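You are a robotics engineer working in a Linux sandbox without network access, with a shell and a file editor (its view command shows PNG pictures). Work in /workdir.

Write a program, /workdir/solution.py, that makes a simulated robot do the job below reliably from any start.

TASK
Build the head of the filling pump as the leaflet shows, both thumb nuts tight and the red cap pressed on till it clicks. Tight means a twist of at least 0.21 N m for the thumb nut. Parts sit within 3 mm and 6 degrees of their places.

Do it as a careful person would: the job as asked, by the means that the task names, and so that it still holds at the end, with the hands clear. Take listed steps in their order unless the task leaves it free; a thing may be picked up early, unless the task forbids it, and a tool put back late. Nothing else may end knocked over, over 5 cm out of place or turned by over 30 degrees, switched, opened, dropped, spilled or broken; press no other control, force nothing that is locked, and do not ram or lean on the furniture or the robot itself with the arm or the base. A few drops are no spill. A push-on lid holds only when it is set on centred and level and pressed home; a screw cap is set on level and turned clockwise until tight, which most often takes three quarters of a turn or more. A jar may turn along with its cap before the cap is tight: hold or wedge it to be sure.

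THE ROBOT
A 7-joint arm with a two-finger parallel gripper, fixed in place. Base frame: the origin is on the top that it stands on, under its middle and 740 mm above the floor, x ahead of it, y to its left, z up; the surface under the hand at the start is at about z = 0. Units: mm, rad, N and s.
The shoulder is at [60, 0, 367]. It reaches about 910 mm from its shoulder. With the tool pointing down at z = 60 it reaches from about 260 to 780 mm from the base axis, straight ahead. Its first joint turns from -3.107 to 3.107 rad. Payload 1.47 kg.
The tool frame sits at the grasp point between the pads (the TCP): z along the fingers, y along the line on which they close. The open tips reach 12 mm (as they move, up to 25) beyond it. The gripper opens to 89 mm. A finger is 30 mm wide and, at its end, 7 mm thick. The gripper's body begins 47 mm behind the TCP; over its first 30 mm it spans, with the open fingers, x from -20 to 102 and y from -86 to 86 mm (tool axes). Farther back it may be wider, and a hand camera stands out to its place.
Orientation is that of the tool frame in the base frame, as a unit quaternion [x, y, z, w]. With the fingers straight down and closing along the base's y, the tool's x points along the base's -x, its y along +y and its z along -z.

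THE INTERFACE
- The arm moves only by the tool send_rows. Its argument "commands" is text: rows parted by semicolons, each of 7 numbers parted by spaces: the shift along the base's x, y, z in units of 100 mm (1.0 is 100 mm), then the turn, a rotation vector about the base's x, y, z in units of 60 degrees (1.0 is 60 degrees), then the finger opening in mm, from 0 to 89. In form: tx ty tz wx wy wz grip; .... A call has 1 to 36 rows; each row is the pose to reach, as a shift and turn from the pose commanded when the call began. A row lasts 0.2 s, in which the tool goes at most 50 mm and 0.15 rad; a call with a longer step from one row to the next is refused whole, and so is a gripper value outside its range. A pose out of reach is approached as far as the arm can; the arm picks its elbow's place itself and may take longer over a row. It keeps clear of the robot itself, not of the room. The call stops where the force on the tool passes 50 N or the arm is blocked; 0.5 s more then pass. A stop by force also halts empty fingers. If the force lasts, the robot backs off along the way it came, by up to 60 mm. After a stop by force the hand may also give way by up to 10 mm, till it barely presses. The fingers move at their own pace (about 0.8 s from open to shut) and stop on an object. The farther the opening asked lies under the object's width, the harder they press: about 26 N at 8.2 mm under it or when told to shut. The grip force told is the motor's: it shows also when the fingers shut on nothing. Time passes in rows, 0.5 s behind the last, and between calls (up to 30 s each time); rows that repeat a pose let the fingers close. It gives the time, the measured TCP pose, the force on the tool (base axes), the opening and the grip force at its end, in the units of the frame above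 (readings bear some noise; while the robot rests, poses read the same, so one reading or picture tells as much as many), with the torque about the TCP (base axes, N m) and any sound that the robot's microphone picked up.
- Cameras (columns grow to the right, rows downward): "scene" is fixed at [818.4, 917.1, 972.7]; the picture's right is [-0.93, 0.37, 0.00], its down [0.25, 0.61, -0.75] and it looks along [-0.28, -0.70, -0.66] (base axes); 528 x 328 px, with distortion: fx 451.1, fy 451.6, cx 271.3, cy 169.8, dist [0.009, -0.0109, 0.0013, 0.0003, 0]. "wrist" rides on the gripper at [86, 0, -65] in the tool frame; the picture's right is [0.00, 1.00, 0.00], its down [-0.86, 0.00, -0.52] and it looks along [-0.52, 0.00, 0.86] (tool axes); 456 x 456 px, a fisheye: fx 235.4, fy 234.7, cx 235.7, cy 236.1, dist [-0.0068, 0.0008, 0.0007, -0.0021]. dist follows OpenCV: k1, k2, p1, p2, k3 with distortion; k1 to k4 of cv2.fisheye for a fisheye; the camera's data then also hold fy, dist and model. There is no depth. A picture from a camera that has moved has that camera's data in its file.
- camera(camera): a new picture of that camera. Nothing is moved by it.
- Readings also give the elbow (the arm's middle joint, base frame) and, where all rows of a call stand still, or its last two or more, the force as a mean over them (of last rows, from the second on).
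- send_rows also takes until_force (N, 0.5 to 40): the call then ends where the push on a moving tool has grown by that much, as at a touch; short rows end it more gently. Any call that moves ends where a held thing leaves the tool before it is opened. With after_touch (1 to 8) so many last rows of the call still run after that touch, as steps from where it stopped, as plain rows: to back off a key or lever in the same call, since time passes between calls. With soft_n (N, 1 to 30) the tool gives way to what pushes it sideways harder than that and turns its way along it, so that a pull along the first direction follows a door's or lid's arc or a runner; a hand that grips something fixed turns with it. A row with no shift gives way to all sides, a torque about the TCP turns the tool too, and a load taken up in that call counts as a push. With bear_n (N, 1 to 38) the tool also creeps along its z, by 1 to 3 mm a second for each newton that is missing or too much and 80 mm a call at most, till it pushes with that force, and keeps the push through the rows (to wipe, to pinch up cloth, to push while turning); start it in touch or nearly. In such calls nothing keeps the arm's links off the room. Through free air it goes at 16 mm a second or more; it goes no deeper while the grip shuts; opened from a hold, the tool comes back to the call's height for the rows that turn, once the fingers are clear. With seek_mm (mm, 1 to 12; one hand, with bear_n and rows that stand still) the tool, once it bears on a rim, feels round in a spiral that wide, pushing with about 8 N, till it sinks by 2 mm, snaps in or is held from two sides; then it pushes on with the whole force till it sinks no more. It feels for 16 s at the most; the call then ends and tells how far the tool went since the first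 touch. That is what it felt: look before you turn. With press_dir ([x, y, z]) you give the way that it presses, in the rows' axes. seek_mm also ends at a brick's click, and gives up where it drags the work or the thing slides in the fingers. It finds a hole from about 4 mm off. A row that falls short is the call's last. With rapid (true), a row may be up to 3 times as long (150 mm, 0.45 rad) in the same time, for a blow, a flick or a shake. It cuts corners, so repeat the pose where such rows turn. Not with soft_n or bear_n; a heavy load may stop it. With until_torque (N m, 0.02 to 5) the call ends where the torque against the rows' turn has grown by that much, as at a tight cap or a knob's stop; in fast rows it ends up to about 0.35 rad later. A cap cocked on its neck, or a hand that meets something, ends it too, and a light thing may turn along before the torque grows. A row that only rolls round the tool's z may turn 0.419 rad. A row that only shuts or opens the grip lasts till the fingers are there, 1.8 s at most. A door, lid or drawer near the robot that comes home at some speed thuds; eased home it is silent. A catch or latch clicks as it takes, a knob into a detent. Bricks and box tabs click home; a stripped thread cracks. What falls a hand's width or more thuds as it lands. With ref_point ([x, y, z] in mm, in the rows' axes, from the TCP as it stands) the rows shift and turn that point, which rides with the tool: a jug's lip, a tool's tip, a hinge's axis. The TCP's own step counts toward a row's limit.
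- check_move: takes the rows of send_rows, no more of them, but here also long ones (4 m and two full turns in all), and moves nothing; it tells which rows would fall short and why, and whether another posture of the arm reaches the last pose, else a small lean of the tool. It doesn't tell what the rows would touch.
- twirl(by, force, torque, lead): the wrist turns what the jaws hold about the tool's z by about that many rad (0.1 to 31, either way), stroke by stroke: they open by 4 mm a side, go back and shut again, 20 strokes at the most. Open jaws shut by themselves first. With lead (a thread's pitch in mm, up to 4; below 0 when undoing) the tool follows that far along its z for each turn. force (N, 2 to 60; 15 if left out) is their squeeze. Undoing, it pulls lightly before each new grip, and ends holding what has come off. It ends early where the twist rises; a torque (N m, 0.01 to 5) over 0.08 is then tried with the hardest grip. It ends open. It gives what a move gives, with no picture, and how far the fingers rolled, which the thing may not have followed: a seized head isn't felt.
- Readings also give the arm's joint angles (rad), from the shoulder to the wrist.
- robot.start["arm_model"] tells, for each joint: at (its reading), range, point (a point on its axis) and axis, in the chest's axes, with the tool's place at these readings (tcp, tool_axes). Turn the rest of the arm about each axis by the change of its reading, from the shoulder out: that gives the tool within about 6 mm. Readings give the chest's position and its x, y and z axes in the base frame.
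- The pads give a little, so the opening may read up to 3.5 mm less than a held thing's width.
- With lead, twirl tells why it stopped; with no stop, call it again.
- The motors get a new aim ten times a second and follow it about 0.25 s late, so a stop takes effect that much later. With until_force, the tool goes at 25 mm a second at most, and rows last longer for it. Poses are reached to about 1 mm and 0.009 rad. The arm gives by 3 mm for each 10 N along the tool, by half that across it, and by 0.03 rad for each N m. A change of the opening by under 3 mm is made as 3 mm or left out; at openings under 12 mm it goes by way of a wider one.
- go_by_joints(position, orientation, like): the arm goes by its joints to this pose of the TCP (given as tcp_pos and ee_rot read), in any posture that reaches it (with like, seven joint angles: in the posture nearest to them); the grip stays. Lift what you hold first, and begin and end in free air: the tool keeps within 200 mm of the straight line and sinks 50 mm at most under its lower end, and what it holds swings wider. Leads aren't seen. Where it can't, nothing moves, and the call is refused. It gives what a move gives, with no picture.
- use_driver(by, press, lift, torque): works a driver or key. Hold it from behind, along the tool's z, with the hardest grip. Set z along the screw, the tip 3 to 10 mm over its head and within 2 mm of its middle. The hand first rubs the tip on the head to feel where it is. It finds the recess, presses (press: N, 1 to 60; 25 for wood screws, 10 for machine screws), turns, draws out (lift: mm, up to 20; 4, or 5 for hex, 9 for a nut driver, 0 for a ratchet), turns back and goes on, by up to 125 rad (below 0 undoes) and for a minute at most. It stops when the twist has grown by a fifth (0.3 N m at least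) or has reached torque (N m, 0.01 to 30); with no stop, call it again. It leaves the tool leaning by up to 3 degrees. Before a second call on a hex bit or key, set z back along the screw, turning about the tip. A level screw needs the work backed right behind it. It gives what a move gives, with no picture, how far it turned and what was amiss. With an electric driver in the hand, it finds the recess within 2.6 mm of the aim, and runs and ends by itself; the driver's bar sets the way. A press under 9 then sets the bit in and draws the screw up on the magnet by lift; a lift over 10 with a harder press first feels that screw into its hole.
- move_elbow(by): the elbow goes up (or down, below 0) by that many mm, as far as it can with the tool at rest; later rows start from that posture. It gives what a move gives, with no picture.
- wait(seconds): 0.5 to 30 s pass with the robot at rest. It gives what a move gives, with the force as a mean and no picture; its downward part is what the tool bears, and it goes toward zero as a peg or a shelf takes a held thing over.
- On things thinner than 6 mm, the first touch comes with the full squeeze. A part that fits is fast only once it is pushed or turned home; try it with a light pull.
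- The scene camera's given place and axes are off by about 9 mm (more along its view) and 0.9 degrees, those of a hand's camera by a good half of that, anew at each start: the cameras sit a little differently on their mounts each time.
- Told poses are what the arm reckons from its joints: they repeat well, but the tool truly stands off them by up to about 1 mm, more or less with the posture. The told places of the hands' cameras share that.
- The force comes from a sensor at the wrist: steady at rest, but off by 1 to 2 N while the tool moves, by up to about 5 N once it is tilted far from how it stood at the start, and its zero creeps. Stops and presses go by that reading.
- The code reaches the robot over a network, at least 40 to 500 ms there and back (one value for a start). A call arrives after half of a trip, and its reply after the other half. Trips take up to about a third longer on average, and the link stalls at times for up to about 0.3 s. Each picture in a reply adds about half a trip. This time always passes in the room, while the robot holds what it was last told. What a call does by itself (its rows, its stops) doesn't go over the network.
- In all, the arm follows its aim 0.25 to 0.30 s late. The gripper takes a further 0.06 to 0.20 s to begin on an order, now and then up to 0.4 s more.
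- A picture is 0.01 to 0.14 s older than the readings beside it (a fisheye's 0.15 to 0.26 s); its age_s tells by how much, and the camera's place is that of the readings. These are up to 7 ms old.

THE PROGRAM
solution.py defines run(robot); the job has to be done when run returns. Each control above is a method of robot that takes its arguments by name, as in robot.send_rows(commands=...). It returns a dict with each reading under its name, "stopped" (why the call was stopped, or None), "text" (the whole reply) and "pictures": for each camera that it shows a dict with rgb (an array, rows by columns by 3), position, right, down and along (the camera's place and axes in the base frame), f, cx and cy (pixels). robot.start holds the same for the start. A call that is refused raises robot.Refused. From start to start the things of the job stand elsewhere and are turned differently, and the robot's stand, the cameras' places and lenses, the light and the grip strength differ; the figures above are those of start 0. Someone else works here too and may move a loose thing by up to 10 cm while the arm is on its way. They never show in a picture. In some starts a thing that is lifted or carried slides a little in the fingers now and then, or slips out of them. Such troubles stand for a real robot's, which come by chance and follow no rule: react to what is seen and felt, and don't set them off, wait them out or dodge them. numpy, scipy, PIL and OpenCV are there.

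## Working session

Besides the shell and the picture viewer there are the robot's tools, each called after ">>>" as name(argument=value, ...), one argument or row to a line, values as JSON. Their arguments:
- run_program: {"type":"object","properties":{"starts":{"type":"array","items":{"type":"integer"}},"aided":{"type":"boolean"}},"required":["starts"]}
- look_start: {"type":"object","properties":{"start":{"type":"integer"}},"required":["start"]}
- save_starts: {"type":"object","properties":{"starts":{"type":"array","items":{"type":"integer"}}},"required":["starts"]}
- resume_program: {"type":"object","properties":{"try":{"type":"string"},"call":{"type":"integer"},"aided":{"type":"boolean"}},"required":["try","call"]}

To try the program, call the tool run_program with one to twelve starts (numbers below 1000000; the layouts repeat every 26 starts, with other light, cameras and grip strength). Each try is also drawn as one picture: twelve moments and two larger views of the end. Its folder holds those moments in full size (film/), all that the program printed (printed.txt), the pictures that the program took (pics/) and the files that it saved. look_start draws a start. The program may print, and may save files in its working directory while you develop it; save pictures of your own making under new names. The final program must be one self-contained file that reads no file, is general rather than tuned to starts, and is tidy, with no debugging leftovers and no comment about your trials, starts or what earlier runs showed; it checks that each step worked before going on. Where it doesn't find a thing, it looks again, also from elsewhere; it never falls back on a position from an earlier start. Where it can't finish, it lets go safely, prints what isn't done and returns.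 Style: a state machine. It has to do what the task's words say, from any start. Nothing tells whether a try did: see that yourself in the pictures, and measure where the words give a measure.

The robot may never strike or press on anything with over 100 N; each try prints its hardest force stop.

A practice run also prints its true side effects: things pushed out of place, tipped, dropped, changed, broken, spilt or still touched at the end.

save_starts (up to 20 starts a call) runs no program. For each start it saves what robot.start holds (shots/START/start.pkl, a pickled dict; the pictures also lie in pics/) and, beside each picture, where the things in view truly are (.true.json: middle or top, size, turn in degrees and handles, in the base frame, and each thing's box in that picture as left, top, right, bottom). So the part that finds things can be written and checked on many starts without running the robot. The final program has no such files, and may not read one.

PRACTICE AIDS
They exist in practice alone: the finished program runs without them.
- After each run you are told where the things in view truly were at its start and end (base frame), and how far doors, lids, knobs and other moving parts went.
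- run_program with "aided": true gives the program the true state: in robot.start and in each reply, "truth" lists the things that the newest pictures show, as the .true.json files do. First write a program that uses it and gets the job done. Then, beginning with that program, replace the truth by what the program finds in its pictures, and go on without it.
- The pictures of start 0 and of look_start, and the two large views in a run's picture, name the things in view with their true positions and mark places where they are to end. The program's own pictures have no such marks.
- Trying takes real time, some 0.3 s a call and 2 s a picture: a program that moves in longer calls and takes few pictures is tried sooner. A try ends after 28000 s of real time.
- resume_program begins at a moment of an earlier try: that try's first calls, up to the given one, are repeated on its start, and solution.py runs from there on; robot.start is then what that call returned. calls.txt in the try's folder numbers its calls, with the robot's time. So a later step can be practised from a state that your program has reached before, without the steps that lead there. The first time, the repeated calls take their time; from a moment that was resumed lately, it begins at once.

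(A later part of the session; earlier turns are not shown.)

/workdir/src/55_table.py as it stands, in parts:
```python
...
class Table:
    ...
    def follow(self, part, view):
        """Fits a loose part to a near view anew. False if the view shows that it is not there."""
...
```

```bash
cd /workdir; for s in 116 117 118 119 120 121; do echo "### $s"; grep -E "DROP|Setback|spot|truth|  add .*(zaxis \[[^0]|zaxis \[0.[1-9])|CRASH|Error|REFUSED|nowhere" runs/018_start$s/trace.txt | cut -c1-210; done
```

```text
### 116
 28   74    spot [145 510 21] sight oller 0.81 [45 615 11] l0 off (3, 0) | oller 0.80 [45 614 11] l0 off (3, 0) | oller 0.79 [45 615 11] l0 off (3, 0)
 28   74    truth ('guide', (146.0, 513.0, 21.0), 0) ('b nut', (686.0, 15.0, 8.0), 0) ('b nut', (464.0, -135.0, 8.0), 0) ('cover', (510.0, 89.0, 10.0), 0) ('oller', (46.0, 617.0, 11.0), 0)
 37  109    spot [45 615 11] sight oller 1.00 [45 616 11] l0 off (1, 0) | oller 1.00 [45 616 11] l0 off (2, 0) | oller 0.40 [48 615 11] l0 off (3, 0)
 37  109    truth ('b nut', (464.0, -135.0, 8.0), 0) ('b nut', (686.0, 15.0, 8.0), 0) ('cover', (510.0, 89.0, 10.0), 0) ('oller', (46.0, 617.0, 11.0), 0)
 37  109    add roller [45 616 11] zaxis [-0.0 -0.0 1.0] b 0.67
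 49  142    spot [466 -136 8] sight b nut 0.63 [464 -136 8] l0 off (1, 0) | b nut 0.63 [464 -136 8] l0 off (1, 0) | b nut 0.27 [463 -135 8] l180 off (1, 180)
 49  142    truth ('b nut', (686.0, 15.0, 8.0), 0) ('cover', (510.0, 89.0, 10.0), 0) ('b nut', (464.0, -135.0, 8.0), 0)
 58  169    spot [510 88 10] sight b nut 0.63 [685 17 8] l0 off (2, 0) | b nut 0.63 [685 17 8] l0 off (2, 0) | b nut 0.62 [685 17 8] l0 off (2, 0)
 58  169    truth ('b nut', (686.0, 15.0, 8.0), 0) ('cover', (510.0, 89.0, 10.0), 0)
 67  197    spot [685 17 8] sight b nut 0.56 [685 15 8] l0 off (1, 0) | b nut 0.55 [685 15 8] l0 off (1, 0) | b nut 0.55 [685 15 8] l0 off (1, 0)
 67  197    truth ('b nut', (686.0, 15.0, 8.0), 0)
 73  214 Setback: things are not where they were
 83  229    spot [73 382 9] sight  star 0.93 [76 387 9] l0 off (10, 0) |  star 0.93 [70 377 9] l0 off (2, 0) |  star 0.79 [64 387 -2] l180 off (16, 180)
 83  229    truth ('guide', (146.0, 513.0, 21.0), 0) (' star', (71.0, 378.0, 9.0), 0)
 92  263    spot [148 515 12] sight guide 0.69 [145 512 21] l0 off (1, 0) | guide 0.69 [145 512 21] l0 off (1, 0) | guide 0.49 [145 512 21] l180 off (1, 180)
 92  263    truth ('guide', (146.0, 513.0, 21.0), 0)
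 92  263    add tube guide [145 512 21] zaxis [-0.0 -0.0 1.0] b 0.46
190  443    DROP roller carry [161 359 127]
196  451 Setback: the roller slipped out
206  464    spot [160 359 12] sight oller 0.54 [99 379 15] l27 off (3, 0) | oller 0.22 [97 376 21] l43 off (8, 16) | oller 0.19 [100 375 11] l0 off (7, 27)
206  464    truth ('oller', (101.0, 381.0, 16.0), 27)
216  482    spot [99 379 15] sight oller 0.68 [99 380 15] l27 off (2, 0) | oller 0.34 [100 376 11] l0 off (7, 27)
216  482    truth ('oller', (101.0, 381.0, 16.0), 27)
216  482    add roller [99 380 15] zaxis [0.2 -0.4 0.9] b 0.46
219  491 Setback: things are not where they were
296  622 Setback: things are not where they were
328  676    DROP tube guide grasp [145 512 62]
335  686 Setback: the tube guide slipped out
344  700    spot [145 512 12] sight block 0.73 [204 387 8] l0 off (1, 0) | block 0.73 [204 387 8] l0 off (1, 0) | guide 0.71 [145 511 21] l0 off (2, 0)
344  700    truth ('block', (205.0, 387.0, 8.0), 0) ('guide', (147.0, 512.0, 21.0), 0)
344  700    add tube guide [145 511 21] zaxis [-0.0 0.0 1.0] b 0.47
354  728    spot [208 384 4] sight block 0.88 [204 387 8] l0 off (1, 0) | block 0.88 [204 387 8] l0 off (1, 0) | block -0.01 [335 316 8] l0 off (148, 0)
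354  728    truth ('block', (205.0, 387.0, 8.0), 0)
380  775 Setback: things are not where they were
485 1280    DROP red cap carry [390 185 178]
491 1289 Setback: the red cap slipped out
500 1304    spot [390 186 139] sight d cap 0.47 [356 218 80] l0 off (2, 0) | d cap 0.42 [356 219 80] l180 off (2, 180) | d cap 0.42 [356 219 80] l180 off (2, 180)
500 1304    truth ('t cap', (358.0, 219.0, 80.0), 0)
509 1320    spot [356 218 80] sight d cap 0.44 [356 219 80] l0 off (2, 0) | d cap 0.31 [358 220 80] l180 off (1, 180) | d cap 0.23 [355 220 81] l90 off (3, 90)
509 1320    truth ('t cap', (358.0, 219.0, 80.0), 0)
### 117
 32   75    spot [252 264 11] sight oller 1.01 [256 262 11] l0 off (0, 0) | oller 0.99 [256 262 11] l0 off (0, 0) |  star 0.93 [322 356 9] l0 off (13, 0)
 32   75    truth ('guide', (451.0, 265.0, 21.0), 0) ('b nut', (520.0, -482.0, 8.0), 0) ('oller', (248.0, 55.0, 11.0), 0) ('oller', (256.0, 262.0, 11.0), 0) (' star', (321.0, 369.0, 9.0), 0)
 41  116    spot [322 356 9] sight  star 0.98 [321 357 9] l0 off (12, 0) |  star 0.98 [321 357 9] l0 off (12, 0) |  star 0.79 [311 363 -1] l180 off (15, 180)
 41  116    truth ('guide', (451.0, 265.0, 21.0), 0) ('b nut', (520.0, -482.0, 8.0), 0) (' star', (321.0, 369.0, 9.0), 0)
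 50  154    spot [451 263 21] sight guide 0.81 [452 264 21] l0 off (1, 0) | guide 0.81 [452 264 21] l0 off (1, 0) | guide 0.54 [452 264 21] l180 off (2, 180)
 50  154    truth ('guide', (451.0, 265.0, 21.0), 0) ('b nut', (520.0, -482.0, 8.0), 0)
 60  188    spot [148 318 0] sight oller 0.90 [254 262 11] l0 off (2, 0) | oller 0.89 [254 262 11] l0 off (2, 0) | b nut 0.18 [254 262 8] l0 off (790, 0)
 60  188    truth ('oller', (256.0, 262.0, 11.0), 0) ('b nut', (520.0, -482.0, 8.0), 0) ('oller', (248.0, 55.0, 11.0), 0)
 70  212    spot [259 267 11] sight oller 1.03 [256 262 11] l0 off (0, 0) | oller 1.02 [256 262 11] l0 off (0, 0) | b nut 0.24 [262 261 8] l0 off (787, 0)
 70  212    truth ('oller', (256.0, 262.0, 11.0), 0) ('b nut', (520.0, -482.0, 8.0), 0)
 70  212    add roller [256 262 11] zaxis [-0.0 0.0 1.0] b 0.68
 80  238    spot [148 318 0] sight b nut 0.20 [-42 189 8] l0 off (875, 0) | b nut 0.06 [-46 185 8] l180 off (875, 180) | b nut -0.01 [320 336 8] l0 off (842, 0)
 80  238    truth ('b nut', (520.0, -482.0, 8.0), 0)
 90  254    spot [359 139 0] sight b nut 0.18 [290 -21 113] l180 off (525, 180) | b nut 0.13 [294 -18 128] l180 off (529, 180) | b nut 0.04 [294 -19 125] l0 off (528, 0)
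 90  254    truth ('b nut', (520.0, -482.0, 8.0), 0)
 99  276    spot [514 392 0] sight  star 0.90 [320 359 9] l0 off (10, 0) |  star 0.89 [320 359 9] l0 off (10, 0) |  star 0.56 [311 365 -0] l180 off (14, 180)
 99  276    truth ('b nut', (520.0, -482.0, 8.0), 0) (' star', (321.0, 369.0, 9.0), 0)
108  308    spot [327 351 9] sight  star 0.88 [321 357 9] l0 off (12, 0) |  star 0.88 [321 357 9] l0 off (12, 0) |  star 0.70 [311 363 -0] l180 off (15, 180)
108  308    truth ('b nut', (520.0, -482.0, 8.0), 0) (' star', (321.0, 369.0, 9.0), 0)
118  340    spot [148 318 0] sight b nut 0.15 [-41 190 8] l0 off (875, 0) | b nut 0.11 [-45 187 8] l0 off (875, 0) | b nut 0.08 [-48 184 8] l180 off (875, 180)
118  340    truth ('b nut', (520.0, -482.0, 8.0), 0)
121  355 Setback: things are not where they were
153  408    spot [359 139 0] sight 
153  408    truth ('b nut', (520.0, -482.0, 8.0), 0)
168  441    spot [643 141 0] sight b nut 0.00 [576 16 8] l0 off (501, 0) | b nut -0.02 [641 41 1] l0 off (537, 0) | b nut -0.02 [536 14 8] l180 off (496, 180)
168  441    truth ('b nut', (520.0, -482.0, 8.0), 0)
178  466    spot [5 597 0] sight b nut 0.04 [113 608 4] l90 off (1163, 90) | b nut 0.02 [-35 614 7] l90 off (1228, 90) | b nut -0.02 [-88 625 8] l0 off (1263, 0)
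178  466    truth ('b nut', (520.0, -482.0, 8.0), 0)
183  480    spot [-125 273 0] sight b nut 0.08 [-316 240 -0] l90 off (1105, 90) | b nut 0.04 [-124 98 8] l0 off (866, 0) | b nut -0.07 [-326 235 1] l90 off (1109, 90)
183  480    truth ('b nut', (520.0, -482.0, 8.0), 0)
193  498    spot [359 -139 70] sight oller 0.89 [250 55 11] l0 off (2, 0) | oller 0.89 [250 55 11] l0 off (2, 0) | oller 0.85 [247 56 6] l0 off (5, 0)
193  498    truth ('b nut', (520.0, -482.0, 8.0), 0) ('oller', (248.0, 55.0, 11.0), 0)
203  518    spot [240 54 11] sight oller 0.92 [248 55 11] l0 off (0, 0) | oller 0.92 [248 55 11] l0 off (0, 0) | b nut 0.24 [238 58 8] l180 off (609, 180)
203  518    truth ('b nut', (520.0, -482.0, 8.0), 0) ('oller', (248.0, 55.0, 11.0), 0)
213  541    spot [359 139 0] sight oller 0.88 [410 25 11] l0 off (3, 0) | oller 0.87 [410 25 11] l0 off (3, 0) | block 0.72 [307 121 8] l0 off (1, 0)
213  541    truth ('b nut', (520.0, -482.0, 8.0), 0) ('oller', (413.0, 25.0, 11.0), 0) ('block', (308.0, 121.0, 8.0), 0) ('oller', (248.0, 55.0, 11.0), 0)
223  563    spot [416 21 11] sight oller 1.02 [413 25 11] l0 off (0, 0) | oller 1.01 [413 25 11] l0 off (0, 0) | oller 0.72 [248 56 11] l0 off (1, 0)
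223  563    truth ('b nut', (520.0, -482.0, 8.0), 0) ('oller', (413.0, 25.0, 11.0), 0) ('block', (308.0, 121.0, 8.0), 0) ('oller', (248.0, 55.0, 11.0), 0)
233  588    spot [309 120 6] sight block 0.80 [308 121 8] l0 off (0, 0) | block 0.79 [308 121 8] l0 off (0, 0) | oller 0.71 [246 55 11] l0 off (2, 0)
233  588    truth ('b nut', (520.0, -482.0, 8.0), 0) ('block', (308.0, 121.0, 8.0), 0) ('oller', (248.0, 55.0, 11.0), 0)
242  610    spot [246 56 11] sight oller 0.93 [247 55 11] l0 off (1, 0) | oller 0.93 [247 55 11] l0 off (1, 0) | b nut 0.25 [241 56 8] l0 off (606, 0)
242  610    truth ('b nut', (520.0, -482.0, 8.0), 0) ('oller', (248.0, 55.0, 11.0), 0)
245  626 Setback: things are not where they were
248  630 Setback: things are not where they were
279  677    spot [255 263 11] sight oller 0.97 [256 263 11] l0 off (1, 0) | oller 0.97 [256 263 11] l0 off (1, 0) | guide 0.65 [451 263 21] l0 off (2, 0)
279  677    truth ('guide', (451.0, 265.0, 21.0), 0) ('b nut', (520.0, -482.0, 8.0), 0) ('oller', (248.0, 55.0, 11.0), 0) ('oller', (256.0, 262.0, 11.0), 0) ('oller', (413.0, 25.0, 11.0), 0)
289  706    spot [417 21 11] sight oller 1.00 [413 25 11] l0 off (1, 0) | oller 0.99 [413 25 11] l0 off (0, 0) | oller 0.73 [247 56 11] l0 off (1, 0)
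289  706    truth ('guide', (451.0, 265.0, 21.0), 0) ('b nut', (520.0, -482.0, 8.0), 0) ('oller', (413.0, 25.0, 11.0), 0) ('oller', (248.0, 55.0, 11.0), 0)
299  737    spot [417 21 11] sight oller 0.89 [248 56 11] l0 off (1, 0) | oller 0.89 [248 56 11] l0 off (1, 0) | oller 0.88 [248 56 11] l0 off (1, 0)
299  737    truth ('guide', (451.0, 265.0, 21.0), 0) ('b nut', (520.0, -482.0, 8.0), 0) ('oller', (248.0, 55.0, 11.0), 0)
310  772    spot [255 263 11] sight oller 0.76 [245 54 11] l0 off (3, 0) | guide 0.75 [451 263 21] l0 off (2, 0) | b nut 0.12 [246 64 14] l90 off (611, 90)
310  772    truth ('guide', (451.0, 265.0, 21.0), 0) ('b nut', (520.0, -482.0, 8.0), 0) ('oller', (248.0, 55.0, 11.0), 0)
320  802    spot [450 265 12] sight guide 0.70 [452 265 21] l0 off (1, 0) | guide 0.70 [452 265 21] l0 off (1, 0) | oller 0.52 [243 54 11] l0 off (5, 0)
320  802    truth ('guide', (451.0, 265.0, 21.0), 0) ('b nut', (520.0, -482.0, 8.0), 0) ('oller', (248.0, 55.0, 11.0), 0)
329  830    spot [245 46 11] sight oller 0.87 [247 54 11] l0 off (1, 0) | oller 0.87 [247 54 11] l0 off (1, 0) | b nut 0.15 [240 46 8] l0 off (598, 0)
329  830    truth ('b nut', (520.0, -482.0, 8.0), 0) ('oller', (248.0, 55.0, 11.0), 0)
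329  830    add roller [247 54 11] zaxis [-0.0 0.0 1.0] b 0.58
339  854    spot [359 139 0] sight block 0.84 [308 121 8] l0 off (0, 0) | block 0.83 [308 121 8] l0 off (0, 0) | oller 0.76 [412 25 11] l0 off (1, 0)
339  854    truth ('b nut', (520.0, -482.0, 8.0), 0) ('block', (308.0, 121.0, 8.0), 0) ('oller', (413.0, 25.0, 11.0), 0)
349  878    spot [417 20 11] sight oller 1.00 [412 25 11] l0 off (1, 0) | oller 1.00 [412 25 11] l0 off (1, 0) | oller 0.99 [412 25 11] l0 off (1, 0)
349  878    truth ('b nut', (520.0, -482.0, 8.0), 0) ('block', (308.0, 121.0, 8.0), 0) ('oller', (413.0, 25.0, 11.0), 0)
359  904    spot [308 119 5] sight block 0.94 [308 121 8] l0 off (0, 0) | block 0.94 [308 121 8] l0 off (0, 0) | oller 0.86 [257 263 11] l0 off (1, 0)
359  904    truth ('oller', (256.0, 262.0, 11.0), 0) ('b nut', (520.0, -482.0, 8.0), 0) ('block', (308.0, 121.0, 8.0), 0) ('oller', (248.0, 55.0, 11.0), 0)
369  932    spot [262 262 11] sight oller 1.00 [256 263 11] l0 off (1, 0) | oller 0.99 [256 263 11] l0 off (1, 0) | b nut 0.19 [252 263 8] l0 off (791, 0)
369  932    truth ('oller', (256.0, 262.0, 11.0), 0) ('b nut', (520.0, -482.0, 8.0), 0) ('oller', (248.0, 55.0, 11.0), 0)
372  952 Setback: things are not where they were
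384  976    DROP roller pin insert [318 -77 118]
390  984 Setback: the roller pin slipped out
390  984 The roller pin is nowhere to be seen.
### 118
 28   85    spot [483 -301 8] sight b nut 0.69 [485 -301 8] l0 off (0, 0) | b nut 0.69 [485 -301 8] l0 off (0, 0)
 28   85    truth ('b nut', (485.0, -301.0, 8.0), 0) ('b nut', (154.0, -89.0, 8.0), 0)
 39  118    DROP roller pin grasp [394 214 33]
 46  130 Setback: the roller pin slipped out
 56  148    spot [395 214 27] sight r pin 0.33 [603 235 5] l90 off (209, 90) | r pin 0.32 [397 255 26] l0 off (39, 0) | r pin 0.31 [396 215 26] l0 off (1, 0)
 56  148    truth ('r pin', (395.0, 216.0, 26.0), 0)
 67  174    spot [603 235 5] sight r pin 0.20 [621 235 5] l90 off (227, 90) | r pin 0.13 [601 232 -5] l90 off (209, 90) | r pin 0.10 [597 233 5] l90 off (204, 90)
 67  174    truth ('r pin', (395.0, 216.0, 26.0), 0)
 78  198    spot [359 139 70] sight r pin 0.16 [130 -86 5] l90 off (402, 90) | r pin 0.09 [162 -73 5] l90 off (372, 90) | r pin 0.00 [154 -79 -6] l90 off (382, 90)
 78  198    truth ('r pin', (395.0, 216.0, 26.0), 0)
 87  224    spot [514 392 0] sight r pin 0.30 [606 234 0] l90 off (213, 90) | r pin 0.27 [616 231 0] l90 off (223, 90) | r pin 0.26 [612 230 -3] l90 off (219, 90)
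 87  224    truth ('r pin', (395.0, 216.0, 26.0), 0)
 94  242    spot [643 141 0] sight r pin 0.33 [573 235 -5] l45 off (182, 45) | r pin 0.29 [551 220 12] l62 off (157, 62) | r pin 0.26 [629 229 -7] l0 off (236, 0)
 94  242    truth ('r pin', (395.0, 216.0, 26.0), 0)
105  265    spot [148 318 0] sight r pin 0.15 [259 111 34] l90 off (172, 90) | r pin -0.01 [197 434 22] l0 off (266, 0) | r pin -0.03 [206 272 22] l0 off (190, 0)
105  265    truth ('r pin', (395.0, 216.0, 26.0), 0) ('r pin', (395.0, 256.0, 26.0), 0)
119  293    spot [359 -139 0] sight r pin 0.15 [110 -89 -9] l90 off (419, 90) | r pin 0.12 [147 -81 -2] l90 off (387, 90) | r pin 0.10 [550 -141 22] l0 off (390, 0)
119  293    truth ('r pin', (395.0, 216.0, 26.0), 0) ('r pin', (395.0, 256.0, 26.0), 0)
130  323    spot [284 556 0] sight r pin 0.22 [165 749 5] l90 off (545, 90) | r pin 0.18 [169 746 5] l90 off (540, 90) | r pin 0.17 [170 754 -6] l90 off (547, 90)
130  323    truth ('r pin', (395.0, 216.0, 26.0), 0) ('r pin', (395.0, 256.0, 26.0), 0)
139  350    spot [165 749 5] sight r pin 0.20 [2 891 5] l90 off (748, 90) | r pin 0.18 [43 891 5] l90 off (726, 90) | r pin 0.16 [5 891 5] l90 off (745, 90)
139  350    truth ('r pin', (395.0, 216.0, 26.0), 0) ('r pin', (395.0, 256.0, 26.0), 0)
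142  366 Setback: things are not where they were
174  430    spot [5 597 0] sight r pin 0.43 [185 747 -0] l90 off (573, 90) | r pin 0.34 [195 752 -7] l90 off (576, 90) | r pin 0.24 [195 748 5] l90 off (571, 90)
174  430    truth ('r pin', (396.0, 214.0, 26.0), 0)
186  456    spot [148 -318 0] sight r pin 0.38 [140 -91 -2] l90 off (400, 90) | r pin 0.34 [147 -99 0] l90 off (401, 90) | r pin 0.22 [147 -81 -8] l90 off (387, 90)
186  456    truth ('r pin', (396.0, 214.0, 26.0), 0)
191  469    spot [140 -91 -2] sight r pin -0.02 [71 -61 22] l0 off (426, 0) | r pin -0.02 [152 -78 -7] l90 off (381, 90) | r pin -0.17 [160 -87 6] l0 off (383, 0)
191  469    truth ('r pin', (396.0, 214.0, 26.0), 0)
200  490    spot [514 -392 0] sight r pin 0.30 [534 -650 -1] l90 off (875, 90) | r pin 0.27 [406 -646 -0] l90 off (860, 90) | r pin 0.03 [389 -647 5] l90 off (861, 90)
200  490    truth ('r pin', (396.0, 214.0, 26.0), 0)
210  517    spot [534 -650 -1] sight r pin 0.17 [618 -745 -2] l90 off (985, 90) | r pin 0.08 [617 -736 0] l90 off (976, 90) | r pin -0.01 [451 -651 5] l90 off (867, 90)
210  517    truth ('r pin', (396.0, 214.0, 26.0), 0)
220  544    spot [406 -646 -0] sight r pin 0.15 [291 -650 -7] l90 off (871, 90) | r pin 0.12 [295 -651 5] l90 off (871, 90) | r pin 0.10 [412 -648 -4] l90 off (862, 90)
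220  544    truth ('r pin', (396.0, 214.0, 26.0), 0)
231  570    spot [-125 -273 0] sight r pin 0.33 [-107 -315 -6] l90 off (731, 90) | r pin 0.29 [-108 -327 -5] l90 off (740, 90) | r pin 0.29 [-108 -249 -4] l90 off (685, 90)
231  570    truth ('r pin', (396.0, 214.0, 26.0), 0)
241  592    spot [-107 -315 -6] sight r pin 0.28 [-110 -466 -2] l90 off (848, 90) | r pin 0.25 [-109 -461 -3] l90 off (843, 90) | r pin 0.19 [-111 -443 -0] l90 off (830, 90)
241  592    truth ('r pin', (396.0, 214.0, 26.0), 0)
250  615    spot [-110 -466 -2] sight r pin 0.35 [97 -645 5] l90 off (910, 90) | r pin 0.31 [97 -647 5] l90 off (911, 90) | r pin 0.19 [119 -647 5] l90 off (905, 90)
250  615    truth ('r pin', (396.0, 214.0, 26.0), 0)
259  639    spot [97 -645 5] sight r pin 0.23 [58 -652 -4] l90 off (930, 90) | r pin 0.22 [49 -652 -4] l90 off (933, 90) | r pin 0.20 [53 -652 -3] l90 off (932, 90)
259  639    truth ('r pin', (396.0, 214.0, 26.0), 0)
266  659 Setback: things are not where they were
295  721    spot [5 -597 0] sight r pin 0.24 [-2 -652 5] l90 off (953, 90) | r pin 0.24 [-3 -651 5] l90 off (953, 90) | r pin 0.22 [15 -653 -7] l90 off (947, 90)
295  721    truth ('r pin', (396.0, 214.0, 26.0), 0)
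304  746    spot [-2 -652 5] sight r pin 0.17 [54 -652 -7] l90 off (932, 90) | r pin 0.14 [33 -652 5] l90 off (939, 90) | r pin 0.14 [32 -653 -5] l90 off (941, 90)
304  746    truth ('r pin', (396.0, 214.0, 26.0), 0)
304  746 The roller pin is nowhere to be seen.
### 119
158  350    DROP rotor star carry [552 64 155]
164  360 Setback: the rotor star slipped out
173  377    spot [560 64 25] sight  star 0.92 [471 84 9] l180 off (0, 0) |  star 0.34 [470 85 9] l0 off (1, 180) |  star 0.05 [500 74 9] l0 off (31, 180)
173  377    truth (' star', (471.0, 84.0, 9.0), 180)
185  412    spot [471 84 9] sight  star 0.91 [470 84 9] l180 off (1, 0) |  star 0.35 [470 84 9] l0 off (1, 180) |  star 0.07 [465 102 9] l0 off (19, 180)
185  412    truth (' star', (471.0, 84.0, 9.0), 180)
196  439   REFUSED go_by_joints it found no way there; nothing moved from [0.42 0.70 -0.03 1.68 -0.30 1.42 -0.35] to [1.06 0.77 -0.30 1.92 -0.39 1.64 2.77]
204  482 Setback: the rotor star had to be set aside
215  502    spot [348 81 12] sight  star 0.90 [330 51 9] l180 off (12, 0) |  star 0.32 [329 50 9] l0 off (12, 180) |  star 0.07 [317 21 9] l0 off (35, 180)
215  502    truth (' star', (341.0, 47.0, 9.0), 180)
230  557 Setback: the rotor star had to be set aside
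239  572    spot [483 101 12] sight  star 0.90 [472 103 9] l180 off (12, 0) |  star 0.37 [471 103 9] l0 off (11, 180) |  star 0.02 [478 124 9] l0 off (32, 180)
239  572    truth (' star', (475.0, 92.0, 9.0), 180)
251  604   REFUSED go_by_joints it found no way there; nothing moved from [0.22 0.80 0.03 1.48 -0.03 1.56 -0.01] to [1.06 0.78 -0.30 1.91 -0.38 1.64 2.77]
259  647 Setback: the rotor star had to be set aside
270  666    spot [348 81 12] sight  star 0.97 [345 99 9] l0 off (0, 0) |  star 0.97 [356 97 9] l0 off (11, 0) |  star 0.75 [345 99 -0] l180 off (9, 180)
270  666    truth (' star', (345.0, 99.0, 9.0), 0)
422 1114    DROP thumb nut grasp [100 -329 73]
429 1127 Setback: the thumb nut slipped out
439 1142    spot [100 -329 10] sight b nut 0.62 [17 -312 8] l180 off (0, 0) | b nut 0.62 [17 -312 8] l180 off (1, 0) | b nut 0.61 [17 -312 8] l180 off (0, 0)
439 1142    truth ('b nut', (17.0, -312.0, 8.0), 180)
449 1166    spot [17 -312 8] sight b nut 0.62 [17 -312 8] l180 off (0, 0) | b nut 0.61 [17 -312 8] l180 off (0, 0) | b nut 0.59 [17 -312 8] l180 off (0, 0)
449 1166    truth ('b nut', (17.0, -312.0, 8.0), 180)
460 1194   REFUSED go_by_joints it found no way there; nothing moved from [-2.32 0.67 0.27 1.99 0.32 1.45 -2.78] to [-1.44 0.27 -0.02 2.32 -0.08 1.06 -0.09]
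468 1238 Setback: the thumb nut slipped out
478 1254    spot [75 -300 12] sight b nut 0.68 [81 -325 8] l0 off (1, 0) | b nut 0.66 [81 -325 8] l0 off (1, 0)
478 1254    truth ('b nut', (82.0, -325.0, 8.0), 0)
### 120
 28   76    spot [559 -243 8] sight b nut 0.70 [558 -244 8] l0 off (1, 0) | b nut 0.70 [558 -244 8] l0 off (1, 0) | b nut 0.26 [556 -243 8] l180 off (1, 180)
 28   76    truth ('b nut', (557.0, -244.0, 8.0), 0)
 42  111 Setback: the roller pin slipped out
 51  127    spot [347 167 88] sight r pin 0.47 [344 208 75] l90 off (1, 0) | r pin 0.35 [344 205 75] l90 off (3, 0) | r pin 0.20 [358 204 75] l90 off (16, 0)
 51  127    truth ('r pin', (343.0, 208.0, 75.0), 90)
 51  127    add roller pin [344 208 75] zaxis [-0.9 0.3 0.0] b 0.31
 62  153   REFUSED go_by_joints it found no way there; nothing moved from [0.68 -0.24 0.06 2.75 -0.28 0.56 -1.85] to [1.51 0.42 -0.28 2.32 -0.79 1.60 2.77]
 93  240 Setback: the roller pin slipped out
102  256    spot [466 362 59] sight r pin 0.51 [463 387 38] l0 off (1, 0) | r pin 0.44 [458 362 26] l0 off (27, 0) | r pin -0.00 [388 421 22] l0 off (84, 0)
102  256    truth ('r pin', (462.0, 386.0, 38.0), 0)
155  351    DROP roller grasp [171 149 5]
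229  475 Setback: the rotor star slipped out
239  488    spot [160 325 11] sight  star 0.89 [161 316 9] l0 off (11, 0) |  star 0.89 [161 316 9] l0 off (11, 0) |  star 0.73 [153 324 -1] l180 off (10, 180)
239  488    truth (' star', (152.0, 323.0, 9.0), 0)
239  488    add rotor star [161 316 9] zaxis [-0.0 0.0 1.0] b 0.60
293  592 Setback: the hand did not get to the tube guide
302  608    spot [459 586 12] sight guide 0.73 [463 579 21] l0 off (1, 0) | guide 0.73 [463 579 21] l0 off (1, 0) | guide 0.47 [463 579 21] l180 off (1, 180)
302  608    truth ('guide', (463.0, 578.0, 21.0), 0)
### 121
 28   79    spot [414 -428 8] sight b nut 0.70 [412 -426 8] l0 off (2, 0) | b nut 0.70 [412 -426 8] l0 off (2, 0) | cover 0.60 [584 -318 10] l0 off (1, 0)
 28   79    truth ('guide', (452.0, 311.0, 21.0), 0) ('cover', (584.0, -319.0, 10.0), 0) ('b nut', (410.0, -425.0, 8.0), 0)
 40  114    spot [584 -318 10] sight cover 0.74 [586 -319 10] l0 off (2, 0) | cover 0.74 [586 -319 10] l0 off (2, 0) | cover 0.11 [587 -330 10] l0 off (12, 0)
 40  114    truth ('guide', (452.0, 311.0, 21.0), 0) ('cover', (584.0, -319.0, 10.0), 0)
 54  152    spot [452 310 21] sight guide 0.73 [453 312 21] l0 off (1, 0) | guide 0.73 [453 312 21] l0 off (1, 0) | guide 0.45 [453 312 21] l180 off (1, 180)
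 54  152    truth ('guide', (452.0, 311.0, 21.0), 0)
225  481 Setback: the curved track had to be set aside
235  495    spot [227 -249 12] sight track 0.88 [227 -250 29] l0 off (1, 0) | track 0.01 [256 -221 29] l0 off (41, 0)
235  495    truth ('track', (226.0, -250.0, 29.0), 0)
293  615    DROP cover carry [499 -262 175]
299  624 Setback: the cover slipped out
308  641    spot [499 -261 10] sight cover 0.82 [486 -266 10] l0 off (1, 0) | cover 0.82 [486 -266 10] l0 off (1, 0) | cover 0.03 [492 -293 10] l0 off (28, 0)
308  641    truth ('cover', (485.0, -266.0, 10.0), 0)
```

```bash
cd /workdir && for s in 122 123 124 125 126 127; do echo "### $s"; grep -E "DROP|Setback|spot|CRASH|Error|REFUSED|nowhere" runs/018_start$s/trace.txt | cut -c1-135; done
```

```text
### 122
 76  165    DROP roller pin insert [311 210 113]
 82  174 Setback: the roller pin slipped out
 91  190    spot [312 210 96] sight r pin 0.35 [320 192 85] l58 off (2, 3) | r pin 0.22 [315 199 89] l60 off (11, 1) | r pin 0.18 [314 
145  302    DROP roller grasp [9 282 38]
152  314 Setback: the roller slipped out
163  331    spot [10 283 11] sight oller 1.07 [10 284 11] l0 off (1, 0) | oller 1.07 [10 284 11] l0 off (1, 0) | oller -0.02 [181 478 1
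237  473 Setback: things are not where they were
### 123
 28   77    spot [670 -85 10] sight cover 0.80 [669 -87 10] l0 off (1, 0) | cover 0.79 [669 -87 10] l0 off (1, 0) | b nut 0.78 [741 -27
 38  106    spot [741 -277 8] sight b nut 0.92 [739 -278 8] l0 off (2, 0) | b nut 0.92 [739 -278 8] l0 off (2, 0)
 52  142 Setback: the roller pin slipped out
 62  157    spot [389 187 77] sight r pin 0.45 [353 219 5] l90 off (1, 0) | r pin 0.44 [359 222 6] l59 off (6, 31) | r pin 0.40 [352 22
 74  184    spot [353 219 5] sight r pin 0.57 [353 219 5] l90 off (1, 0) | r pin 0.50 [353 220 5] l90 off (1, 0) | r pin 0.40 [359 220 
107  249    DROP roller pin carry [407 161 145]
113  258 Setback: the roller pin slipped out
122  272    spot [406 162 81] sight r pin 0.54 [423 188 75] l90 off (1, 0) | r pin 0.47 [421 189 75] l90 off (2, 0) | r pin 0.00 [490 -
128  293 Setback: the roller pin has gone
137  312    spot [422 189 75] sight r pin 0.48 [413 153 75] l90 off (2, 0)
148  336 Setback: the roller pin slipped out
160  358    spot [414 152 80] sight r pin 0.39 [418 161 75] l90 off (1, 0) | r pin 0.39 [418 161 75] l90 off (1, 0) | r pin 0.00 [490 -
179  401 Setback: no way to take the roller pin
190  423    spot [351 218 5] sight r pin 0.59 [353 219 5] l90 off (1, 0) | r pin 0.44 [357 223 5] l90 off (4, 0) | r pin 0.39 [352 221 
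190  423 Setback: no way to take the roller pin
202  454    spot [353 219 5] sight r pin 0.48 [353 219 5] l90 off (2, 0) | r pin 0.44 [353 219 5] l90 off (2, 0) | r pin 0.43 [354 217 
205  470 Setback: things are not where they were
215  487    spot [290 266 8] sight block 0.93 [294 262 8] l0 off (2, 0) | block 0.93 [294 262 8] l0 off (2, 0)
225  510 Setback: the fingers missed the roller pin
235  524    spot [355 222 3] sight guide 0.54 [233 126 21] l0 off (3, 0) | guide 0.54 [233 126 21] l0 off (3, 0) | r pin 0.54 [351 223 
244  547    spot [231 124 12] sight guide 0.75 [232 128 21] l0 off (1, 0) | guide 0.75 [232 128 21] l0 off (2, 0) | guide 0.47 [232 128
285  639    DROP roller carry [357 -18 137]
291  647 Setback: the roller slipped out
304  665    spot [356 -17 10] sight oller 0.91 [346 -48 11] l0 off (1, 0) | oller 0.91 [346 -48 11] l0 off (1, 0) | oller -0.02 [420 -1
361  764    DROP roller carry [411 142 171]
367  773 Setback: the roller slipped out
377  792    spot [410 143 81] sight oller 0.84 [410 142 81] l0 off (1, 0)
450  933 Setback: things are not where they were
### 124
 28   76    spot [541 -348 8] sight b nut 0.76 [542 -347 8] l0 off (1, 0) | b nut 0.76 [542 -347 8] l0 off (1, 0) | b nut -0.03 [386 -4
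110  212    DROP roller pin carry [312 303 112]
116  221 Setback: the roller pin slipped out
125  235    spot [312 303 28] sight r pin 0.39 [311 303 26] l0 off (1, 0) | r pin 0.33 [311 303 26] l0 off (1, 0) | r pin 0.27 [311 303
312  546    DROP cover carry [427 -202 158]
318  555 Setback: the cover slipped out
329  571    spot [428 -202 12] sight cover 0.68 [437 -204 10] l0 off (1, 0) | cover 0.67 [437 -204 10] l0 off (1, 0) | cover 0.06 [441 
361  628    DROP thumb nut grasp [385 -420 31]
368  639 Setback: the thumb nut slipped out
377  652    spot [385 -420 11] sight b nut 0.62 [385 -420 8] l0 off (1, 0) | b nut 0.61 [385 -420 8] l0 off (1, 0) | b nut -0.02 [541 -
### 125
 28   76    spot [221 35 8] sight b nut 0.62 [221 34 8] l0 off (2, 0) | b nut 0.62 [221 34 8] l0 off (2, 0) | b nut -0.00 [98 -116 8] l
 40  117    spot [117 -342 8] sight b nut 0.60 [118 -345 8] l0 off (1, 0) | b nut 0.59 [118 -345 8] l0 off (1, 0)
 51  151    spot [506 210 21] sight guide 0.66 [502 206 21] l0 off (2, 0) | guide 0.65 [502 206 21] l0 off (2, 0) | guide 0.46 [502 206
 62  190    DROP roller pin insert [372 -20 119]
 68  200 Setback: the roller pin slipped out
 77  219    spot [372 -20 95] sight r pin 0.43 [372 -20 97] l0 off (2, 0) | r pin 0.28 [373 -20 98] l0 off (1, 0) | r pin 0.25 [372 -20
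128  327    DROP roller pin carry [474 -7 175]
134  336 Setback: the roller pin slipped out
143  353    spot [473 -8 81] sight r pin 0.52 [490 -34 75] l90 off (2, 0) | r pin 0.35 [491 -39 75] l90 off (6, 0) | r pin 0.33 [486 -3
172  417 Setback: things are not where they were
263  590 Setback: things are not where they were
350  765 Setback: things are not where they were
359  780    spot [225 38 8] sight b nut 0.47 [221 33 8] l0 off (3, 0) | b nut 0.12 [305 6 51] l90 off (96, 90) | b nut -0.01 [48 211 8]
372  811    DROP thumb nut carry [118 -347 113]
378  821 Setback: the thumb nut slipped out
388  834    spot [118 -346 10] sight b nut 0.59 [118 -346 8] l0 off (2, 0) | b nut 0.58 [118 -346 8] l0 off (2, 0) | b nut 0.09 [124 -3
476 1326    DROP red cap grasp [31 -371 81]
483 1337 Setback: the red cap slipped out
493 1353    spot [30 -371 11] sight d cap 0.51 [16 -376 11] l90 off (2, 0) | d cap 0.45 [18 -375 11] l90 off (3, 0) | d cap 0.44 [18 -3
508 1396 Setback: the red cap had to be set aside
518 1411    spot [111 -296 12] sight d cap 0.56 [117 -292 11] l90 off (1, 0) | d cap 0.52 [116 -291 10] l180 off (2, 90) | d cap 0.49 [
533 1450 Setback: the red cap had to be set aside
543 1464    spot [242 -239 12] sight d cap 0.52 [243 -238 11] l90 off (2, 0) | d cap 0.50 [242 -238 10] l180 off (3, 90) | d cap 0.49 [
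558 1507 Setback: the red cap had to be set aside
568 1522    spot [134 -316 12] sight d cap 0.53 [139 -316 11] l90 off (1, 0) | d cap 0.51 [139 -313 11] l90 off (4, 0) | d cap 0.49 [13
583 1564 Setback: the red cap had to be set aside
593 1578    spot [21 -297 12] sight d cap 0.51 [20 -298 10] l180 off (1, 90) | d cap 0.50 [20 -299 10] l0 off (1, 90) | d cap 0.48 [19 
601 1606 Setback: the fingers missed the red cap
611 1622    spot [21 -298 10] sight d cap 0.53 [12 -281 10] l180 off (1, 90) | d cap 0.48 [13 -279 10] l0 off (3, 90) | d cap 0.47 [13 
622 1652   REFUSED go_by_joints it found no way there; nothing moved from [-0.95 0.65 -0.46 2.08 -0.18 1.42 2.73] to [-1.40 0.30 0.02 2
630 1694 Setback: the red cap had to be set aside
640 1709    spot [111 -296 12] sight d cap 0.64 [112 -296 11] l90 off (2, 0) | d cap 0.58 [112 -296 10] l0 off (2, 90) | d cap 0.54 [11
655 1754 Setback: the red cap had to be set aside
665 1768    spot [242 -239 12] sight d cap 0.55 [241 -238 10] l180 off (3, 90) | d cap 0.52 [240 -238 10] l0 off (4, 90) | d cap 0.51 [
675 1798 Setback: the fingers missed the red cap
685 1815    spot [242 -239 10] sight d cap 0.51 [226 -237 11] l90 off (5, 0) | d cap 0.50 [228 -239 11] l90 off (2, 0) | d cap 0.45 [22
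700 1853 Setback: the red cap had to be set aside
710 1868    spot [115 -320 12] sight d cap 0.53 [120 -322 11] l90 off (2, 0) | d cap 0.53 [119 -322 10] l180 off (2, 90) | d cap 0.47 [
725 1908 Setback: the red cap had to be set aside
725 1908 The red cap is nowhere to be seen.
### 126
 30   80    spot [613 173 21] sight guide 0.64 [612 174 21] l0 off (1, 0) | guide 0.63 [612 174 21] l0 off (1, 0) | guide 0.38 [612 174
 41  116    spot [304 -427 8] sight b nut 0.64 [305 -429 8] l0 off (1, 0) | b nut 0.63 [305 -429 8] l0 off (1, 0) | b nut -0.02 [275 -2
 96  223    DROP roller pin carry [721 114 121]
102  232 Setback: the roller pin slipped out
111  249    spot [721 113 27] sight r pin 0.44 [722 115 38] l0 off (2, 0) | r pin -0.02 [677 233 22] l0 off (129, 0) | r pin -0.07 [711
191  385    DROP roller insert [491 -29 150]
197  393 Setback: the roller slipped out
206  412    spot [492 -29 131] sight oller 0.39 [491 -31 125] l19 off (1, 1) | oller 0.07 [491 -30 125] l0 off (3, 20) | oller 0.02 [49
256  506 Setback: the rotor star has gone
265  523    spot [695 215 9] sight  star 0.92 [777 243 9] l0 off (12, 0) |  star 0.92 [788 246 9] l0 off (1, 0) |  star 0.78 [780 254 0
275  554    spot [777 243 9] sight  star 0.89 [789 247 9] l0 off (1, 0) |  star 0.88 [778 243 9] l0 off (11, 0) |  star 0.81 [780 254 1
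358  706    DROP cover carry [416 -192 152]
364  714 Setback: the cover slipped out
375  731    spot [416 -192 11] sight cover 0.58 [418 -204 10] l0 off (1, 0) | cover 0.06 [424 -194 10] l0 off (12, 0)
### 127
 27   82    spot [598 -14 10] sight cover 0.75 [596 -16 10] l0 off (0, 0) | cover 0.75 [596 -16 10] l0 off (0, 0) | b nut 0.64 [727 -21
 36  115    spot [727 -219 8] sight b nut 0.56 [725 -222 8] l0 off (1, 0) | b nut 0.55 [725 -222 8] l0 off (1, 0) | b nut 0.29 [724 -22
163  378 Setback: things are not where they were
193  439 Setback: the roller has gone
204  459    spot [450 19 11] sight oller 0.90 [486 82 11] l0 off (0, 0) | oller 0.90 [486 82 11] l0 off (0, 0)
214  480    spot [486 82 11] sight oller 0.99 [487 82 11] l0 off (1, 0) | oller 0.99 [487 82 11] l0 off (1, 0)
292  648    DROP tube guide grasp [366 527 28]
299  661 Setback: the tube guide slipped out
312  686    spot [366 527 12] sight guide 0.73 [369 520 21] l0 off (1, 0) | guide 0.73 [369 520 21] l0 off (1, 0) | guide 0.48 [369 520
359  783    DROP cover grasp [595 -16 24]
366  796 Setback: the cover slipped out
375  814    spot [595 -17 11] sight cover 0.74 [594 -18 10] l0 off (0, 0) | cover 0.74 [594 -18 10] l0 off (0, 0) | cover 0.03 [567 -3 
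476 1318    DROP red cap insert [358 145 164]
482 1329 Setback: the red cap slipped out
491 1348    spot [358 145 159] sight d cap 0.95 [357 144 148] l0 off (1, 0) | d cap 0.86 [357 145 144] l180 off (3, 180) | d cap 0.41 [
```

```bash
cd /workdir && grep -h "follow.*False" runs/018_start*/trace.txt | awk '{print $4,$5,$NF}' | sort | uniq -c | sort -k2,3 | awk '{printf "%s; ", $0}' | tr -s ' '; echo; grep -c "follow.*False" runs/018_start*/trace.txt runs/016*/trace.txt | tr '\n' ' '; grep -n -A16 "def follow" old/src_016b/55_table.py; grep -n "THERE" old/src_016b/*.py
```

```text
 1 pin block 0.13; 1 pin block 0.21; 2 pin block 0.02; 1 roller False -0.00; 1 roller False -0.03; 1 roller False -0.08; 1 roller False 0.03; 1 roller False 0.09; 1 roller False 0.17; 1 roller False 0.18; 1 roller False 0.23; 1 roller False 0.25; 2 roller False 0.24; 1 roller pin -0.05; 1 roller pin -0.09; 1 rotor star -0.02; 1 rotor star -0.03; 1 rotor star 0.19; 1 thumb nut 0.12; 1 tube guide 0.16; 1 tube guide 0.18; 1 tube guide 0.20; 
runs/018_start116/trace.txt:3 runs/018_start117/trace.txt:15 runs/018_start118/trace.txt:0 runs/018_start119/trace.txt:0 runs/018_start120/trace.txt:0 runs/018_start121/trace.txt:0 runs/018_start122/trace.txt:0 runs/018_start123/trace.txt:3 runs/018_start124/trace.txt:0 runs/018_start125/trace.txt:1 runs/018_start126/trace.txt:1 runs/018_start127/trace.txt:1 runs/016_start102/trace.txt:0 runs/016_start79/trace.txt:0 runs/016_start80/trace.txt:9 runs/016_start81/trace.txt:0 runs/016_start83/trace.txt:0 runs/016_start85/trace.txt:1 runs/016_start87/trace.txt:1 runs/016_start92/trace.txt:4 runs/016_start93/trace.txt:1 runs/016_start97/trace.txt:1 runs/016_start99/trace.txt:0 76:    def follow(self, part, view):
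77-        """Fits a loose part to a near view anew. False if the view shows that it is not there."""
78-        part = self.holder(part)
79-        others = self.bodies(part)
80-        whole = len(part.shape.edges(part.pose.local(view.pose.p)))
81-        if np.linalg.norm(view.pose.p - part.middle) > 380 or len(view.outline(part, others)) < 0.4 * whole:
82-            return True
83-        there = Part(part.kind, fit_on_level(part.shape, part.pose, [view], others, reaches=(6, 4, 3, 2, 1.5, 1.5)))
84-        if support(there, [view], others)[0] < THERE:
85-            self.forget(part)
86-            return False
87-        change = there.pose @ part.pose.inverse()
88-        for moved in self.pins_of(part) + [part]:
89-            moved.pose = change @ moved.pose
90-        return True
91-
92-    def review(self, view):
old/src_016b/55_table.py:5:THERE = 0.28
old/src_016b/55_table.py:84:        if support(there, [view], others)[0] < THERE:
old/src_016b/60_assembly.py:185:            if score > THERE and score > best - 0.08 and (self.felt_home or len(views) > 1):
old/src_016b/60_assembly.py:188:                return best_pose.p[2] - self.seat.p[2] if best > THERE else None
```

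```bash
cd /workdir && grep -n -B1 -E "follow.*False" runs/018_start117/trace.txt | cut -c1-120 | head -50; grep -E "housing|loose" runs/018_start117/trace.txt | head -3; sed -n '/DROP red cap/,$p' runs/018_start125/trace.txt | cut -c1-220 | grep -v "pic \|truth" | head -60
```

```text
54- 53  179   pic 21
55: 53  179    follow roller False [0.0 0.0 0.0] s 0.18
--
91- 93  264   pic 37
92: 93  264    follow rotor star False [0.0 0.0 0.0] s -0.02
--
176-189  491   pic 68
177:189  491    follow roller False [0.0 0.0 0.0] s -0.03
--
195-206  532   pic 75
196:206  532    follow roller False [0.0 0.0 0.0] s 0.24
--
198-211  538   pic 77
199:211  538    follow pin block False [0.0 0.0 0.0] s 0.02
200-213  541   pic 78
201:213  541    follow roller False [0.0 0.0 0.0] s -0.08
--
238-245  626   pic 91
239:245  626    follow roller False [0.0 0.0 0.0] s 0.17
--
244-248  630   pic 92
245:248  630    follow roller False [0.0 0.0 0.0] s 0.23
--
268-276  674   pic 98
269:276  674    follow tube guide False [0.0 0.0 0.0] s 0.16
--
277-282  698   pic 100
278:282  698    follow roller False [0.0 0.0 0.0] s 0.03
--
326-332  844   pic 120
327:332  844    follow roller False [0.0 0.0 0.0] s 0.24
--
330-339  854   pic 123
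331:339  854    follow pin block False [0.0 0.0 0.0] s 0.21
332:339  854    follow roller pin False [0.0 0.0 0.0] s -0.09
--
348-352  894   pic 128
349:352  894    follow roller False [0.0 0.0 0.0] s 0.25
--
352-359  904   pic 131
353:359  904    follow roller False [0.0 0.0 0.0] s 0.09
 21   30    housing [304.50 -99.78 0.00] -90.69 mount [-2.69 -3.29 -10.65] [-6.6 6.0 5.0]
 21   30    loose [('red cap', '[201 -337]'), ('curved track', '[337 -581]'), ('roller', '[414 24]'), ('pin block', '[311 121]'), ('roller pin', '[311 121]'), ('roller pin', '[315 161]'), ('roller pin', '[306 81]'), ('roller', '[250 55]'), ('cover', '[383 -299]'), ('thumb nut', '[174 -398]')]
140  392    ended off goal (housing axes) roller pin [0.27 0.32 0.00] ang 0.3 toolx [-0.3 1.0 -0.0]
476 1326    DROP red cap grasp [31 -371 81]
481 1333 == carry 12 tcp [29 -372 125]
481 1333 == lose 12 tcp [29 -372 125]
483 1337 Setback: the red cap slipped out
483 1337 == choose 12 tcp [29 -371 205]
483 1337 == inspect 12 tcp [29 -371 205]
493 1353    spot [30 -371 11] sight d cap 0.51 [16 -376 11] l90 off (2, 0) | d cap 0.45 [18 -375 11] l90 off (3, 0) | d cap 0.44 [18 -377 10] l180 off (2, 90)
493 1353    add red cap [16 -376 11] zaxis [-0.9 -0.3 0.0] b 0.34
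493 1353    cpu 9
493 1353 == choose 12 tcp [54 -396 109]
493 1353 == approach 12 tcp [54 -396 109]
493 1353    red cap [16.1 -375.8 10.4] cost 0.83 tilt 0 tips [-0.0 1.0 13.0] w 22 ways 1 1 q [-1.65 0.12 -0.04 2.58 0.01 0.45 1.10]
496 1367    follow red cap True [0.3 -0.4 0.0] s 0.56
497 1373 == grasp 12 tcp [13 -378 34]
498 1373    follow red cap True [0.2 -0.1 0.0] s 0.66
502 1380 == carry 12 tcp [14 -377 130]
503 1380    hold red cap d [-0.07 0.02 0.09] [-0.0 0.0 -0.0] s 0.59 ('true-est', '[-0.5 -0.5 -0.8]', 'tilt', 91)
503 1380 == park 12 tcp [14 -377 130]
504 1383 == set_down 12 tcp [112 -299 136]
508 1396 Setback: the red cap had to be set aside
508 1396 == choose 12 tcp [111 -299 119]
508 1396 == inspect 12 tcp [111 -299 119]
518 1411    spot [111 -296 12] sight d cap 0.56 [117 -292 11] l90 off (1, 0) | d cap 0.52 [116 -291 10] l180 off (2, 90) | d cap 0.49 [116 -289 11] l90 off (4, 0)
518 1411    add red cap [117 -292 11] zaxis [0.2 -1.0 0.0] b 0.39
518 1411 == choose 12 tcp [102 -330 110]
518 1411 == approach 12 tcp [102 -330 110]
518 1411    red cap [116.7 -291.8 10.5] cost 0.86 tilt 0 tips [-0.0 1.0 13.0] w 22 ways 1 1 q [-1.37 -0.10 -0.01 2.85 -0.00 0.39 -0.03]
521 1422    follow red cap True [-1.1 0.2 -0.0] s 0.67
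522 1427 == grasp 12 tcp [116 -294 34]
523 1427    follow red cap True [-0.8 -0.3 0.0] s 0.64
527 1434 == carry 12 tcp [115 -294 129]
528 1434    hold red cap d [-0.25 0.23 0.13] [-0.0 0.0 0.0] s 0.65 ('true-est', '[1.6 -1.2 -0.8]', 'tilt', 90)
528 1434 == park 12 tcp [115 -294 129]
529 1436 == set_down 12 tcp [245 -240 134]
533 1450 Setback: the red cap had to be set aside
533 1450 == choose 12 tcp [244 -241 120]
533 1450 == inspect 12 tcp [244 -241 120]
543 1464    spot [242 -239 12] sight d cap 0.52 [243 -238 11] l90 off (2, 0) | d cap 0.50 [242 -238 10] l180 off (3, 90) | d cap 0.49 [241 -236 11] l90 off (5, 0)
543 1464    add red cap [243 -238 11] zaxis [0.7 -0.7 0.0] b 0.36
543 1464    cpu 9
543 1464 == choose 12 tcp [250 -272 110]
543 1464 == approach 12 tcp [250 -272 110]
543 1464    red cap [243.0 -238.2 10.4] cost 0.77 tilt 0 tips [-0.0 1.0 13.0] w 22 ways 1 1 q [-0.95 -0.09 0.03 2.84 0.01 0.39 -0.11]
546 1477    follow red cap True [-0.8 -0.4 0.0] s 0.65
547 1483 == grasp 12 tcp [244 -241 34]
548 1483    follow red cap True [-0.3 -0.7 0.0] s 0.64
552 1490 == carry 12 tcp [245 -241 130]
553 1490    hold red cap d [0.16 -0.01 0.17] [-0.0 -0.0 -0.0] s 0.47 ('true-est', '[1.6 -1.2 -0.3]', 'tilt', 90)
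553 1490 == park 12 tcp [245 -241 130]
554 1494 == set_down 12 tcp [136 -320 137]
558 1507 Setback: the red cap had to be set aside
558 1507 == choose 12 tcp [135 -319 121]
558 1507 == inspect 12 tcp [135 -319 121]
568 1522    spot [134 -316 12] sight d cap 0.53 [139 -316 11] l90 off (1, 0) | d cap 0.51 [139 -313 11] l90 off (4, 0) | d cap 0.49 [139 -315 10] l180 off (2, 90)
568 1522    add red cap [139 -316 11] zaxis [0.2 -1.0 0.0] b 0.37
568 1522    cpu 9
568 1522 == choose 12 tcp [126 -350 110]
568 1522 == approach 12 tcp [126 -350 110]
568 1522    red cap [139.5 -316.2 10.5] cost 0.82 tilt 0 tips [-0.0 1.0 13.0] w 22 ways 1 1 q [-1.53 -0.02 0.21 2.76 0.01 0.40 -0.01]
571 1536    follow red cap True [-1.1 0.3 0.0] s 0.68
```

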